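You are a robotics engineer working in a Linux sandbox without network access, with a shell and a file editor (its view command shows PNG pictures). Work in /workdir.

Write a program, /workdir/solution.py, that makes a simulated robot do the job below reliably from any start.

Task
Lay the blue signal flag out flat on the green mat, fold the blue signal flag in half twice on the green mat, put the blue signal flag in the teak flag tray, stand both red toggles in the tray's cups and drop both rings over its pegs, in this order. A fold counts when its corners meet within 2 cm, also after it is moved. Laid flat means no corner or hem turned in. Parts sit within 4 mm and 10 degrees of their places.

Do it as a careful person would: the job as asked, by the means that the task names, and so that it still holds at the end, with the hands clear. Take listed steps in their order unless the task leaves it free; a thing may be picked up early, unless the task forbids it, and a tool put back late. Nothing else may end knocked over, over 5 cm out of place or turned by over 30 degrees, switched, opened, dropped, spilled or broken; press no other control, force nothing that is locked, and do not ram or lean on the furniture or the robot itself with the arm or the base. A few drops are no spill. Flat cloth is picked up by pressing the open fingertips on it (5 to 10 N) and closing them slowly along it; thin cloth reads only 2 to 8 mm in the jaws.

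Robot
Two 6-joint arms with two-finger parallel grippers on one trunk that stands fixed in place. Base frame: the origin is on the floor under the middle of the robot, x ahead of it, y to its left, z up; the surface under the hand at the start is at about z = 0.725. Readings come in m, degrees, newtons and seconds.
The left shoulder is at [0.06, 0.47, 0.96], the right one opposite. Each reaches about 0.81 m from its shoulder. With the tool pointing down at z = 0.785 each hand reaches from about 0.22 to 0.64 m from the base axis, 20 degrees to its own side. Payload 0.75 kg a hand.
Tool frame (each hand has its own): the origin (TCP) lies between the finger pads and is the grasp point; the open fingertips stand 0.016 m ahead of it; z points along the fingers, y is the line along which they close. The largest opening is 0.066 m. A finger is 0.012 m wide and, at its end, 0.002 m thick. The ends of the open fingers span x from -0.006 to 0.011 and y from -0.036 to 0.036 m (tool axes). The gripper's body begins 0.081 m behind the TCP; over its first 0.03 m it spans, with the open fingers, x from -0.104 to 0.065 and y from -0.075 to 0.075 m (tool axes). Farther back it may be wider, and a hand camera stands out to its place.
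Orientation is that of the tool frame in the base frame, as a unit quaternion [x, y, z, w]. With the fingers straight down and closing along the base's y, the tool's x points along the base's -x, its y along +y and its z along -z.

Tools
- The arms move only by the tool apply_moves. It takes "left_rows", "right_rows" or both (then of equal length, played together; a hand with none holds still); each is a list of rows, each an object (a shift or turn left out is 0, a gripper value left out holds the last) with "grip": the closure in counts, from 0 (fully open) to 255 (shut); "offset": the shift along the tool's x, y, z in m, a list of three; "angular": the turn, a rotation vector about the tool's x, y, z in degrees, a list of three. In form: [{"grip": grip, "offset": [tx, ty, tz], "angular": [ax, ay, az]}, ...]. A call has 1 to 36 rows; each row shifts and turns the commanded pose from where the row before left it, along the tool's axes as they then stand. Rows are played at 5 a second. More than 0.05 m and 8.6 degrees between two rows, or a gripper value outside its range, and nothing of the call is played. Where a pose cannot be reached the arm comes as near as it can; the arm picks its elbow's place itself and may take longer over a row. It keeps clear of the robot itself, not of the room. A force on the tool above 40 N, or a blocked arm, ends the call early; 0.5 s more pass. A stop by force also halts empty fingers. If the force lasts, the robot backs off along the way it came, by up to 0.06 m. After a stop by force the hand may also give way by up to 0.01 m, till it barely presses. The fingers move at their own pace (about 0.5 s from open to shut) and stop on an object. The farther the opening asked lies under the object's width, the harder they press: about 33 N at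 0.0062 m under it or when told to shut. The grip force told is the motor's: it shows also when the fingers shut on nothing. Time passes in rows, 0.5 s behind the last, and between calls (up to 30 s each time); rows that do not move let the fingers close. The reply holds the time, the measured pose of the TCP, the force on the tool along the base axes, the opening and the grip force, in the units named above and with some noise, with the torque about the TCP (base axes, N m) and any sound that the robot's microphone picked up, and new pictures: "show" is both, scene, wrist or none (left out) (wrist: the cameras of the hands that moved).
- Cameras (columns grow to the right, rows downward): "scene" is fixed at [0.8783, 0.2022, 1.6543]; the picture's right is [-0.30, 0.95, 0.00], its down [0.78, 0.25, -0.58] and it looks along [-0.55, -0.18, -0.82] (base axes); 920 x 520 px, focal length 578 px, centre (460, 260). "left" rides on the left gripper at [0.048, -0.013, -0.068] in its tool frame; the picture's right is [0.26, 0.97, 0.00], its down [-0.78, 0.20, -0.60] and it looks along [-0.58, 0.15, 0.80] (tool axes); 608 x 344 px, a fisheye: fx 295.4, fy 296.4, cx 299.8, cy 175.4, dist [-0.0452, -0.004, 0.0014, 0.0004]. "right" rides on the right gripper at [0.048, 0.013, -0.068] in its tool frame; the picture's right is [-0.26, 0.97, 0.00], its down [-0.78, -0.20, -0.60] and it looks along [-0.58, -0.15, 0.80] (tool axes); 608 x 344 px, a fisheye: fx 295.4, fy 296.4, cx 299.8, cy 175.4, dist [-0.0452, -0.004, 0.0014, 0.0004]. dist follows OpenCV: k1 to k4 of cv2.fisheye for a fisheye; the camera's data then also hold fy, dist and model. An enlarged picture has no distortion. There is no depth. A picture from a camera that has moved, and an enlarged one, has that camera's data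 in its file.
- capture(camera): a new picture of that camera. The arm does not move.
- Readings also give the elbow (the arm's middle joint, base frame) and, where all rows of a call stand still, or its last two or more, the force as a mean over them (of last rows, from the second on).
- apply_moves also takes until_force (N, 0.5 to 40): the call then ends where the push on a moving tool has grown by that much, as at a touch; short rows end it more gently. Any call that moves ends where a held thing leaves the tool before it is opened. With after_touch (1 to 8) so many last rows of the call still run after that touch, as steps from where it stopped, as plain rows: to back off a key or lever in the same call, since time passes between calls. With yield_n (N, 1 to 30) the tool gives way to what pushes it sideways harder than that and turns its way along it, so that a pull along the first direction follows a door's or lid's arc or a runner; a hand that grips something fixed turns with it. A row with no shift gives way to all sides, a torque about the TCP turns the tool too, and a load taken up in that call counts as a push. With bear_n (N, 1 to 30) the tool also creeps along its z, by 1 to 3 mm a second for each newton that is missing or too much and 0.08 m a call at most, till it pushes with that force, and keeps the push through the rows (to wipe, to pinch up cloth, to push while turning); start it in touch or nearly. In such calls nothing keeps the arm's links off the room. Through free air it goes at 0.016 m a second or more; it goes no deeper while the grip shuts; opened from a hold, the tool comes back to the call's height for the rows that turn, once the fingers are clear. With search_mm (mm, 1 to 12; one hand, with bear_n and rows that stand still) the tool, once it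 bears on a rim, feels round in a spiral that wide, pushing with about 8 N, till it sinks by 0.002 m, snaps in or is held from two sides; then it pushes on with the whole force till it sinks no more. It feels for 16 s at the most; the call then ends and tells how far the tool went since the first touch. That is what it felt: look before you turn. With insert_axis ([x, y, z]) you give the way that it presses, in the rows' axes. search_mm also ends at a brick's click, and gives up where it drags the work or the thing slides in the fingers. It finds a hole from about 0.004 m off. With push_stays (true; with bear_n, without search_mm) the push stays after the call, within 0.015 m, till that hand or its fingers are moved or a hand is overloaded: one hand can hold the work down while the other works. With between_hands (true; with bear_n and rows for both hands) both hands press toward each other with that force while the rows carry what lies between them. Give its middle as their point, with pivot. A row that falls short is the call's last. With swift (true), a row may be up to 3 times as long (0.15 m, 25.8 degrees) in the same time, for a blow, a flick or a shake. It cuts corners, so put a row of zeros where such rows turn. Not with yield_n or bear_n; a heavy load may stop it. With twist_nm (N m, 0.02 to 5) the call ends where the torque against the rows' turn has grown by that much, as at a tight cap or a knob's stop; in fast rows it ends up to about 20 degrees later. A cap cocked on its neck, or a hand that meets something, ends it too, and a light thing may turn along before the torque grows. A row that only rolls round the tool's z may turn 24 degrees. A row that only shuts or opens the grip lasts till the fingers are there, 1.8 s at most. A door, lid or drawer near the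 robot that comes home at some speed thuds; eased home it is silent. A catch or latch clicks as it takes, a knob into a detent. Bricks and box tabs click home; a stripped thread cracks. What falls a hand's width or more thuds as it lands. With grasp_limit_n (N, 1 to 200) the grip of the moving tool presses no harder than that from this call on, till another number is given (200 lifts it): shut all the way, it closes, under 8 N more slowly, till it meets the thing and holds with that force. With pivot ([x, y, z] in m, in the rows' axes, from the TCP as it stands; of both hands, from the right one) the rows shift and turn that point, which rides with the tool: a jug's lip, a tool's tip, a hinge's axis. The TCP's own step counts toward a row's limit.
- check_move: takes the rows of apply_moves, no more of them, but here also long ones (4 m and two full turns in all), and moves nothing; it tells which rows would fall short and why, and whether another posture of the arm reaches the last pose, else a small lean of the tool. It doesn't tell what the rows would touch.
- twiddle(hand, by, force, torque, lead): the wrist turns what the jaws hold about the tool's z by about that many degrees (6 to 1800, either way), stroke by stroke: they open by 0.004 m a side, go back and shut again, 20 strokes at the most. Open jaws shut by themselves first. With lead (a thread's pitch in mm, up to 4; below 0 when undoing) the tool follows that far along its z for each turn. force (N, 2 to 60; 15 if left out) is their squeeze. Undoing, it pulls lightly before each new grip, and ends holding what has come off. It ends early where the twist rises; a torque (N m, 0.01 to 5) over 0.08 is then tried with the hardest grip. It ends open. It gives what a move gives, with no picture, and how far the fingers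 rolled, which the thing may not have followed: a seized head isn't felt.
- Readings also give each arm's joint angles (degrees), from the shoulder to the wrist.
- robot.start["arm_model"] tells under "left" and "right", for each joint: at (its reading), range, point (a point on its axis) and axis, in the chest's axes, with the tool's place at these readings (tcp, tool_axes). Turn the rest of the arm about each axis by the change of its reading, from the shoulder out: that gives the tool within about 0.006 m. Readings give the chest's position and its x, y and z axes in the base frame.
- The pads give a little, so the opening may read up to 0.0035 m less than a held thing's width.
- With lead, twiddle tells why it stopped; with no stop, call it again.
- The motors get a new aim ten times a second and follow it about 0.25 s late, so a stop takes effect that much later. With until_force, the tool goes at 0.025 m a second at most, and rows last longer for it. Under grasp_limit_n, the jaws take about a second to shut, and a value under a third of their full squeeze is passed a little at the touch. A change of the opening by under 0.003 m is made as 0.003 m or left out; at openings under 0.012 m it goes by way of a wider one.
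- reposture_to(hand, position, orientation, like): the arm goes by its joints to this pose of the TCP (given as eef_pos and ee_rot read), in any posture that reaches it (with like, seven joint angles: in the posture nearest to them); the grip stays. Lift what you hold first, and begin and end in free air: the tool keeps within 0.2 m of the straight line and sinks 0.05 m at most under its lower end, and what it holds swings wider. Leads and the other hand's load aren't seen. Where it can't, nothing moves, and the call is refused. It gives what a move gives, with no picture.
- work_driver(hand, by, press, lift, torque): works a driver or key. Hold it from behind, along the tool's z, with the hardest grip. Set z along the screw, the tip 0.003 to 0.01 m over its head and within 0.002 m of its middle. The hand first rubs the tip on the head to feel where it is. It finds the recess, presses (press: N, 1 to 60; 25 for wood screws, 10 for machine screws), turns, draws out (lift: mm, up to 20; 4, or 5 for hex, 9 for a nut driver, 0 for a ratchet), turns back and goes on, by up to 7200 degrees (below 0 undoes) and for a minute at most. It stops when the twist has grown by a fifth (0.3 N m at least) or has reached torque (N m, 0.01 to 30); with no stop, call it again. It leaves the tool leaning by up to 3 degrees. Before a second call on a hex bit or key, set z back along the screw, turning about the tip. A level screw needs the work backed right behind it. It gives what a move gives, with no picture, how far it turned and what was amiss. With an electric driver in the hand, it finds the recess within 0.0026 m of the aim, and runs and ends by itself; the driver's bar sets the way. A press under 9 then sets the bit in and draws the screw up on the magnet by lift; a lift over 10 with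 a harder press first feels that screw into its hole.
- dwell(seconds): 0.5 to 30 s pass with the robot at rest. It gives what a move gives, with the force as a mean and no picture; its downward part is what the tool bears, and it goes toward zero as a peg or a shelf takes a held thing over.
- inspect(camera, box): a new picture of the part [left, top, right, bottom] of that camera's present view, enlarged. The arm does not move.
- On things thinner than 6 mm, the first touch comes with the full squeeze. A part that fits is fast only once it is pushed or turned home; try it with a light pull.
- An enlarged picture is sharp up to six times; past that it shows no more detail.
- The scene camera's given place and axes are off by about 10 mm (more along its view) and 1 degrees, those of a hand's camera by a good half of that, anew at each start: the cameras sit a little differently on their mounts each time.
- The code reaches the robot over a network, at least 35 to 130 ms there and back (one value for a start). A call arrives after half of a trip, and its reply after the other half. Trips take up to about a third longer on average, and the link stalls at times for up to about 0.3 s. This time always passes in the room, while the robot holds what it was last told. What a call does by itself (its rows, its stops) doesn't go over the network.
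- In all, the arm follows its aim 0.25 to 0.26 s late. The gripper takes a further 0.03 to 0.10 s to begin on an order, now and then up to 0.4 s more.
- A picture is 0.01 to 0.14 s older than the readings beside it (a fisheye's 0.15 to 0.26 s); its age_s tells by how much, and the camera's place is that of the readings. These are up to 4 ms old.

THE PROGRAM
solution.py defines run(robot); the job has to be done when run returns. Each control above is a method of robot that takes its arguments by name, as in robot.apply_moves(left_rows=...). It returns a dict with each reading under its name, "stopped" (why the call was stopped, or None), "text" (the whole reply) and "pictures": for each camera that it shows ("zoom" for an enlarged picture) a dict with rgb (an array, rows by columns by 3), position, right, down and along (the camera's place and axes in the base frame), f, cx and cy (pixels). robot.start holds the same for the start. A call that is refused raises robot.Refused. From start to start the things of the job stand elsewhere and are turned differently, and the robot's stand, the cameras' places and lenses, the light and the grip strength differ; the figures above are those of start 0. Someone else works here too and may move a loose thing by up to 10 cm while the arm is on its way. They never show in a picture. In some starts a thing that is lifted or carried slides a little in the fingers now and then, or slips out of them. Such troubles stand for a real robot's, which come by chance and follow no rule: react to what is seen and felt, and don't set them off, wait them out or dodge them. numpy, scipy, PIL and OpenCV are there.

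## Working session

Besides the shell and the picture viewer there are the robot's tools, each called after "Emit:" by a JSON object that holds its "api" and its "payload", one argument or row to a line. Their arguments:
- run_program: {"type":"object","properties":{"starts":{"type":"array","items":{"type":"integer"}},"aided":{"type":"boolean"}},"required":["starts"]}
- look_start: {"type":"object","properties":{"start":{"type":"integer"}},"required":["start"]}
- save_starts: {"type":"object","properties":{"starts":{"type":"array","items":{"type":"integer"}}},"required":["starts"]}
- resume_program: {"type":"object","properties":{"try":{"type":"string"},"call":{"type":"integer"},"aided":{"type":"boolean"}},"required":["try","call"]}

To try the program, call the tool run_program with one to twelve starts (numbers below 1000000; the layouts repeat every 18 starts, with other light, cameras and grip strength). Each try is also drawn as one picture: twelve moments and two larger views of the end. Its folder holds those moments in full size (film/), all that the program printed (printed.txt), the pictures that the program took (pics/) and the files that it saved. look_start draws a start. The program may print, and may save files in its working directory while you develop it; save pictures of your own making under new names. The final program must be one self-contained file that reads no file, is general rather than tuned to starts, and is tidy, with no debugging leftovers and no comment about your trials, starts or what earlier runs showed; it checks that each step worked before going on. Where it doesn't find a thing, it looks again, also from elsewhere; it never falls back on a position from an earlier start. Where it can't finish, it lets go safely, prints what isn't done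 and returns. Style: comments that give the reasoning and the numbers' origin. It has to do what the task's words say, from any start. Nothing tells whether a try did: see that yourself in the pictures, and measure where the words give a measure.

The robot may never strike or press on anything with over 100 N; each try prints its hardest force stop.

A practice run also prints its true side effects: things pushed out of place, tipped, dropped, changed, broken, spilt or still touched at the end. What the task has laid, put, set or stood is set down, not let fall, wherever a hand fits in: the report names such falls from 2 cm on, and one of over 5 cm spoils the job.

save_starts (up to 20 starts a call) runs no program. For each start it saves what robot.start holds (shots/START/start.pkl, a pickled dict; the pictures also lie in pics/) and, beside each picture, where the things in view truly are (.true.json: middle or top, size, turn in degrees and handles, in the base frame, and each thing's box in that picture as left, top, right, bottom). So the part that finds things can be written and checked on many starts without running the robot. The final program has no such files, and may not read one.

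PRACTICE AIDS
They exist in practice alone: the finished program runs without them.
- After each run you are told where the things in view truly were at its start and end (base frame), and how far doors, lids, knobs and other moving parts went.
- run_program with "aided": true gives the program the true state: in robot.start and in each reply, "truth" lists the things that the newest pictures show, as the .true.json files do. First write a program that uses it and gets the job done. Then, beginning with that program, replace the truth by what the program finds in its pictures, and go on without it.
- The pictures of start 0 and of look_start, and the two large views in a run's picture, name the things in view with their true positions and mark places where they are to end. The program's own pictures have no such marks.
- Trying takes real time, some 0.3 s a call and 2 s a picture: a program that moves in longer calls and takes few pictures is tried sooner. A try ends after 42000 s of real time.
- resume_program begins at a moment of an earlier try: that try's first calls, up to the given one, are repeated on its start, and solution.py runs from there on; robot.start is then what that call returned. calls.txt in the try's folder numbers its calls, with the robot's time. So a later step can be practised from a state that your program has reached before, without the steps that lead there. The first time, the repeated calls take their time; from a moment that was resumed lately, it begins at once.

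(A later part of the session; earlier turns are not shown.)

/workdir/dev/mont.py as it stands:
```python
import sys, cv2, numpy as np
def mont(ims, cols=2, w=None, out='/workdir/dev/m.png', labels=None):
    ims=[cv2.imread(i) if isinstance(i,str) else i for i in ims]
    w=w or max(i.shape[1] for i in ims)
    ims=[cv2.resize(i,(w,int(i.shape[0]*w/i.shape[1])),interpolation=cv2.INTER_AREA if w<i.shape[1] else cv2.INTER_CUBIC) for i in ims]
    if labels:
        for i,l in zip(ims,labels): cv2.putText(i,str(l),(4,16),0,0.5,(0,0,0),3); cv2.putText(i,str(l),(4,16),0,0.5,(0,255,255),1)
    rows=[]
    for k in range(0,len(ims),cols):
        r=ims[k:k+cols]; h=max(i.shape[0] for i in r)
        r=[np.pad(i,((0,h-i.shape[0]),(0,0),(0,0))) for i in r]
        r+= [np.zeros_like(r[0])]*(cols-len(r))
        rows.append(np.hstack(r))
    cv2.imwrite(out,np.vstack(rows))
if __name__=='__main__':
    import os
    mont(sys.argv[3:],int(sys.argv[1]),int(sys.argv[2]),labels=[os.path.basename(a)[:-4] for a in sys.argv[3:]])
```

View /workdir/dev/m.png

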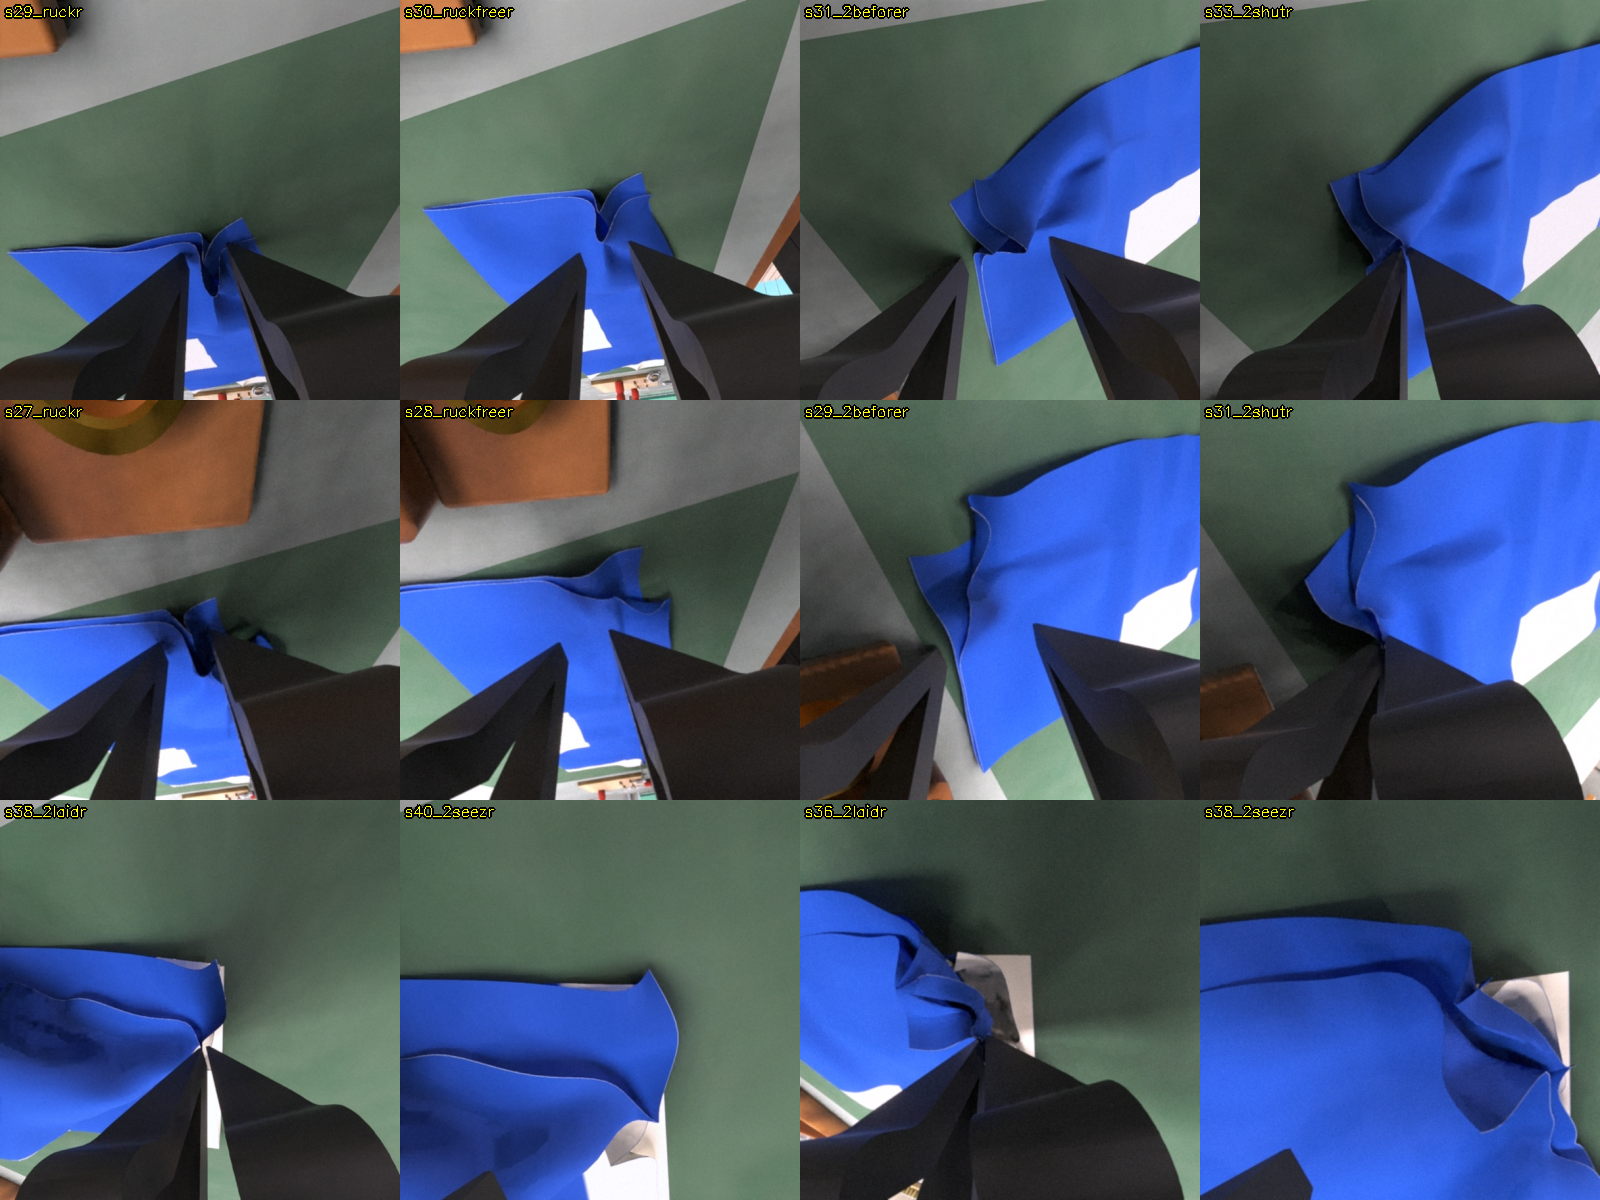

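```bash
cd /workdir; sed -n 52,68p dev/xcommon.py | cut -c1-260; for r in 013 014 015 016 017 020 021; do echo -n "$r: "; grep -h -E "FLAT" runs/${r}_start*/log.txt | grep -o "open [0-9.]*" | cut -c6- | tr '\n' ' '; echo; done; for s in 216 217 218 219 220 221 222 224 232; do echo -n "$s: "; grep -h "S flat=" runs/027_start$s/log.txt | grep -o "d03.*open [0-9.]*" | sed 's/d03 //; s/ d12 /,/; s/ MAX [0-9]* open /:/' | tr '\n' ' '; echo; done; cat runs/029_start220/calls.txt | sed -n 14,30p | cut -c1-200
```

```text
    log('   VFIT',[f'{a.name[0]} {np.degrees(x):.2f}' for a,x in v.items()])
    rock(rig,{a:np.degrees(x) for a,x in v.items()},F); return v
def let_up(rig,arms):
    rig.run({a:[a.joints]*2 for a in arms},push={a:-UP*1.0 for a in arms})
    rig.move({a:[shifted(a.pose,UP*0.004),shifted(a.pose,UP*0.008),shifted(a.pose,UP*0.035)] for a in arms},0.1)
def flatten(rig,mat,off,x0=0.27):
    L,R=rig.arms
    C=corners(rig,off); my=mat.place[1]
    eL=unit(C[3]-C[0]); eR=unit(C[2]-C[1]); s=0.135; F=6
    pL=C[0]+s*eL+0.012*np.cross(eL,UP); pR=C[1]+s*eR-0.02*np.cross(eR,UP)
    G={L:tips_at(pL,attitude(bearing(eL)-90,10)),R:tips_at(pR,attitude(bearing(eR)+90,10))}
    rig.move(lifted(G,0.08),0.22)
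    press(rig,G,F,within=0.004)
    iL=(tips_of(L.pose)-C[0])@np.cross(eL,UP); iR=-(tips_of(R.pose)-C[1])@np.cross(eR,UP)
    def spread(W): return {L:tips_at([x0+s,my+W/2-iL,TABLE],attitude(-90,10)),R:tips_at([x0+s,my-W/2+iR,TABLE],attitude(90,10))}
    drag(rig,spread(0.366),F); gaps(rig,'drag')
    let_up(rig,rig.arms); gaps(rig,'FLAT')
013: 1.0 1.0 0.97 0.89 1.0 1.0 1.0 1.0 1.0 1.0 1.0 1.0 
014: 1.0 1.0 1.0 0.87 1.0 1.0 1.0 1.0 1.0 1.0 1.0 1.0 
015: 1.0 1.0 1.0 1.0 0.96 1.0 1.0 1.0 1.0 1.0 1.0 1.0 
016: 1.0 1.0 1.0 1.0 0.98 1.0 1.0 1.0 1.0 1.0 1.0 1.0 
017: 1.0 1.0 1.0 1.0 1.0 1.0 1.0 1.0 1.0 1.0 1.0 1.0 
020: 1.0 1.0 1.0 1.0 0.99 0.99 1.0 1.0 1.0 1.0 1.0 1.0 
021: 1.0 1.0 0.97 1.0 1.0 1.0 1.0 1.0 1.0 1.0 1.0 1.0 
216: 299,300:0.63 299,298:0.99 292,290:0.97 
217: 299,300:0.63 298,300:1.0 
218: 299,300:0.63 299,300:1.0 
219: 299,300:0.63 282,282:0.93 259,269:0.89 258,270:0.9 260,266:0.88 
220: 299,300:0.63 298,300:1.0 
221: 299,300:0.63 297,297:1.0 
222: 299,300:0.63 267,287:0.91 261,280:0.91 258,279:0.92 258,278:0.91 
224: 299,300:0.63 299,299:1.0 
232: 299,300:0.63 282,285:0.96 281,272:0.94 281,273:0.95 281,271:0.95 
14 20.5 s apply_moves
15 21.6 s apply_moves
16 22.6 s apply_moves
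17 23.9 s apply_moves
18 26.5 s apply_moves
19 27.7 s apply_moves
20 29.1 s apply_moves
21 31.2 s apply_moves
22 33.2 s apply_moves
23 34.0 s apply_moves
24 35.0 s apply_moves
25 36.0 s apply_moves
26 37.3 s apply_moves
27 38.5 s apply_moves
28 39.6 s apply_moves
29 40.7 s apply_moves
30 42.1 s apply_moves
```

```bash
cd /workdir; sed -n 1,40p dev/x7.py | cut -c1-220; for s in 0 18 36 54 72; do grep -E "mode|REL|FOLD1" runs/009_start$s/log.txt | cut -c1-150 | sed 's/  */ /g; s/\. / /g; s/\.\]/]/g' | head -8; done; grep -h "PINCH 1" runs/014_start*/log.txt | sed 's/.*w //' | tr '\n' ';'
```

```text
def rel(rig,tag,w,off,bar):
    """corners relative to the hands: behind the bar, across, height"""
    f=thing(rig.reply,'blue signal flag')
    if not f: return
    C=np.array(f[0]['own_corners'])+np.r_[off,0]; m=np.mean([tips_of(a.pose) for a in rig.arms],axis=0)
    a,b=[tips_of(a.pose) for a in rig.arms]; u=unit((a-b)*[1,1,0]); back=np.cross(u,UP)
    if back[0]<0: back=-back
    log(f"   REL {tag:10s} x{m[0]:.3f} h{(a[2]-TABLE)*1000:.0f},{(b[2]-TABLE)*1000:.0f} back",((C-m)@back*1000).round(),'across',((C-m)@u*1000).round(),'z',((C[:,2]-TABLE)*1000).round(),rig.reply['stopped'] or '')
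def profile(name,l,D):
    """(travel, height, tilt) stations, speed"""
    t=30 if 't' in name else 12
    P={'A':[(0.03,l+0.035),(0.06,l-0.005),(0.12,l-0.04),(D,0.012)],
       'B':[(0,l+0.008),(0.06,l-0.008),(0.13,l-0.027),(D,0.012)],
       'C':[(0,l+0.012),(0.01,l-0.010),(0.10,l-0.014),(0.14,l-0.03),(D,0.012)],
       'D':[(0,l+0.012),(0.01,l-0.020),(0.10,l-0.024),(0.14,l-0.04),(D,0.012)],
       'E':[(0,l+0.012),(0.01,l-0.003),(0.07,l-0.007),(0.13,l-0.02),(D,0.012)]}[name[0]]
    if name[0]=='A': P=[(D-0.22+s,h) for s,h in P[:-1]]+[P[-1]]
    return [(s,h,t if k<len(P)-1 else 5) for k,(s,h) in enumerate(P)], 0.24 if 'f' in name else 0.09
def lay(rig,bar,name,l,e,w,sw,D,off,tag,lean=0,sw0=None):
    st,speed=profile(name,l,D); sw0=sw if sw0 is None else sw0
    S=[(e-w*(D-s),h,sw0+(sw-sw0)*s/D,t,lean*(1 if k<len(st)-1 else 1)) for k,(s,h,t) in enumerate(st)]
    up=(S[0][0],l+0.03)+S[0][2:]
    rig.move(bar.path([up]),0.15,rest=2); rel(rig,'hang',w,off,bar)
    P=bar.path(S); check(P,name)
    if 'f' in name: rig.move(P,speed)
    else:
        rig.move({a:p[:2] for a,p in P.items()},speed); rel(rig,name,w,off,bar)
        for k in range(2,len(S)):
            rig.move({a:p[k] for a,p in P.items()},speed)
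            if k<len(S)-1: rel(rig,name,w,off,bar)
            if k==len(S)-2 and V%4==0: shot(rig,tag+name,e-w*(D-st[k][0]-0.03),0.22 if tag=='L1' else 0.14)
    rel(rig,tag+' '+name,w,off,bar); gaps(rig,tag+' '+name)
def unlay(rig,bar,l,e,w,sw,lean=0):
    rig.move(bar.path([(e-w*0.12,l+0.03,sw,12,lean)]),0.15)
def run2(robot):
    rig=Rig(robot); L,R=rig.arms
    mat=calibrate(rig); save_cal(rig,mat); rig.scene_view=View(robot.start['pictures']['scene'],rig.scene)
    off=mat.place[:2]-thing(robot.start,'green mat')[0]['top'][:2]; log('V',V,'mat',mat.place,off)
    C=corners(rig,off); my=mat.place[1]
    eL=unit(C[3]-C[0]); eR=unit(C[2]-C[1]); s=0.125; F=6
 GAPS FOLD1 t 45.8 [[0.403, 0.193, 0.73], [0.4, -0.183, 0.725], [0.409, -0.179, 0.725], [0.401, 0.193, 0.74]] open 0.46 top 0.754 | 03 [-2 0 10]
mode Clow
 GAPS FOLD1 t 64.3 [[0.388, 0.192, 0.727], [0.396, -0.187, 0.726], [0.416, -0.177, 0.725], [0.383, 0.197, 0.737]] open 0.44 top 0.757 | 03 [-5 5 
mode Cfull
 GAPS FOLD1 t 51.4 [[0.348, 0.183, 0.725], [0.404, -0.184, 0.727], [0.429, -0.171, 0.725], [0.395, 0.196, 0.736]] open 0.45 top 0.75 | 03 [47 13 1
mode Bedge
 GAPS FOLD1 t 52.4 [[0.4, 0.194, 0.725], [0.384, -0.169, 0.725], [0.422, -0.173, 0.725], [0.39, 0.199, 0.738]] open 0.44 top 0.75 | 03 [-10 5 1
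mode Balong
 GAPS FOLD1 t 51.6 [[0.397, 0.196, 0.725], [0.397, -0.181, 0.725], [0.405, -0.182, 0.725], [0.398, 0.177, 0.75]] open 0.45 top 0.753 | 03 [ 1 -19.
mode Clow
0.0017 d [109, 108];0.0017 d [104, 119];0.0018 d [98, 120];0.0018 d [99, 113];0.0016 d [114, 113];0.0016 d [102, 119];0.0018 d [94, 92];0.0018 d [92, 97];0.0018 d [115, 112];0.0018 d [112, 113];0.0017 d [108, 113];0.0018 d [104, 119];0.0019 d [113, 111];0.0019 d [101, 119];0.0018 d [115, 118];0.0016 d [105, 135];0.0017 d [113, 110];0.0017 d [110, 134];0.0019 d [109, 111];0.0019 d [100, 117];0.0015 d [113, 107];0.0015 d [111, 113];0.0016 d [111, 111];0.0016 d [112, 114];
```

```bash
cd /workdir; python3 dev/mont.py 3 600 runs/029_start223/s*sides*.jpg runs/029_start232/s06_sidesr.jpg; cat dev/t_side.py | cut -c1-200; cat dev/carve.py | head -12
```

```text
import sys,pickle; sys.path.insert(0,'/workdir/dev'); from carve import *
from mont import mont
ims=[]
for s,k in ((219,0),(222,0),(232,0),(232,1)):
    V=[v for v in pickle.load(open(f'runs/027_start{s}/views.pkl','rb')) if v[0]=='sides'][k]
    v=mk(V[1]); mat=Mat(*pickle.load(open(f'dev/cal/{s}.pkl','rb'))['mat'])
    im=V[1]['rgb'][...,::-1].copy(); im=cv2.resize(im,None,fx=1.5,fy=1.5)
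    c=mat.corners; P=np.vstack([np.linspace(c[i],c[i-1],40) for i in range(4)])
    for p in v.pixels(P): cv2.circle(im,tuple(((p+.5)*1.5).astype(int)),1,(0,0,255),-1)
    b=Border(v,np.array([0.41,mat.place[1]+(0.13 if k==0 else -0.13),0]),np.array([0.24,0.16]),0.001,mat)
    for p in v.pixels(b.points[::3]): cv2.circle(im,tuple(((p+.5)*1.5).astype(int)),1,(0,255,255),-1)
    ims.append(im)
mont(ims,2)
for s in (216,217,218,219,220,221,222,223,224,228,230,232):
    d=pickle.load(open(f'dev/cal/{s}.pkl','rb')); print(s,*[np.degrees(d['arms'][a][0]).round(1) for a in('left','right')],np.round(d['bal'][1:],2).tolist())
import pickle,sys,numpy as np,cv2
sys.path.insert(0,'/workdir/dev'); from sol import *
def mk(d):
    v=View.__new__(View); v.rgb=d['rgb'].astype(np.float32); v.focal=d['focal']; v.centre=d['centre']; v.dist=d['dist']; v.pose=d['pose']; v.eye=v.pose[:3,3]; return v
if __name__=='__main__':
    g=np.stack(np.meshgrid(np.arange(-.14,.09,.002),np.arange(-.1,.1,.002),np.arange(-.24,.03,.002),indexing='ij'),-1)
    bad=np.zeros(g.shape[:3],int)
    for s in (0,108,18):
        out,parts=pickle.load(open(f'/workdir/runs/008_start{s}/hand.pkl','rb'))
        for d,T in out:
            v=mk(d); rgb=smooth(v.rgb); mx=rgb.max(2); mn=rgb.min(2)
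            fg=(mx<110)&(mx-mn<0.22*mx+6)
```

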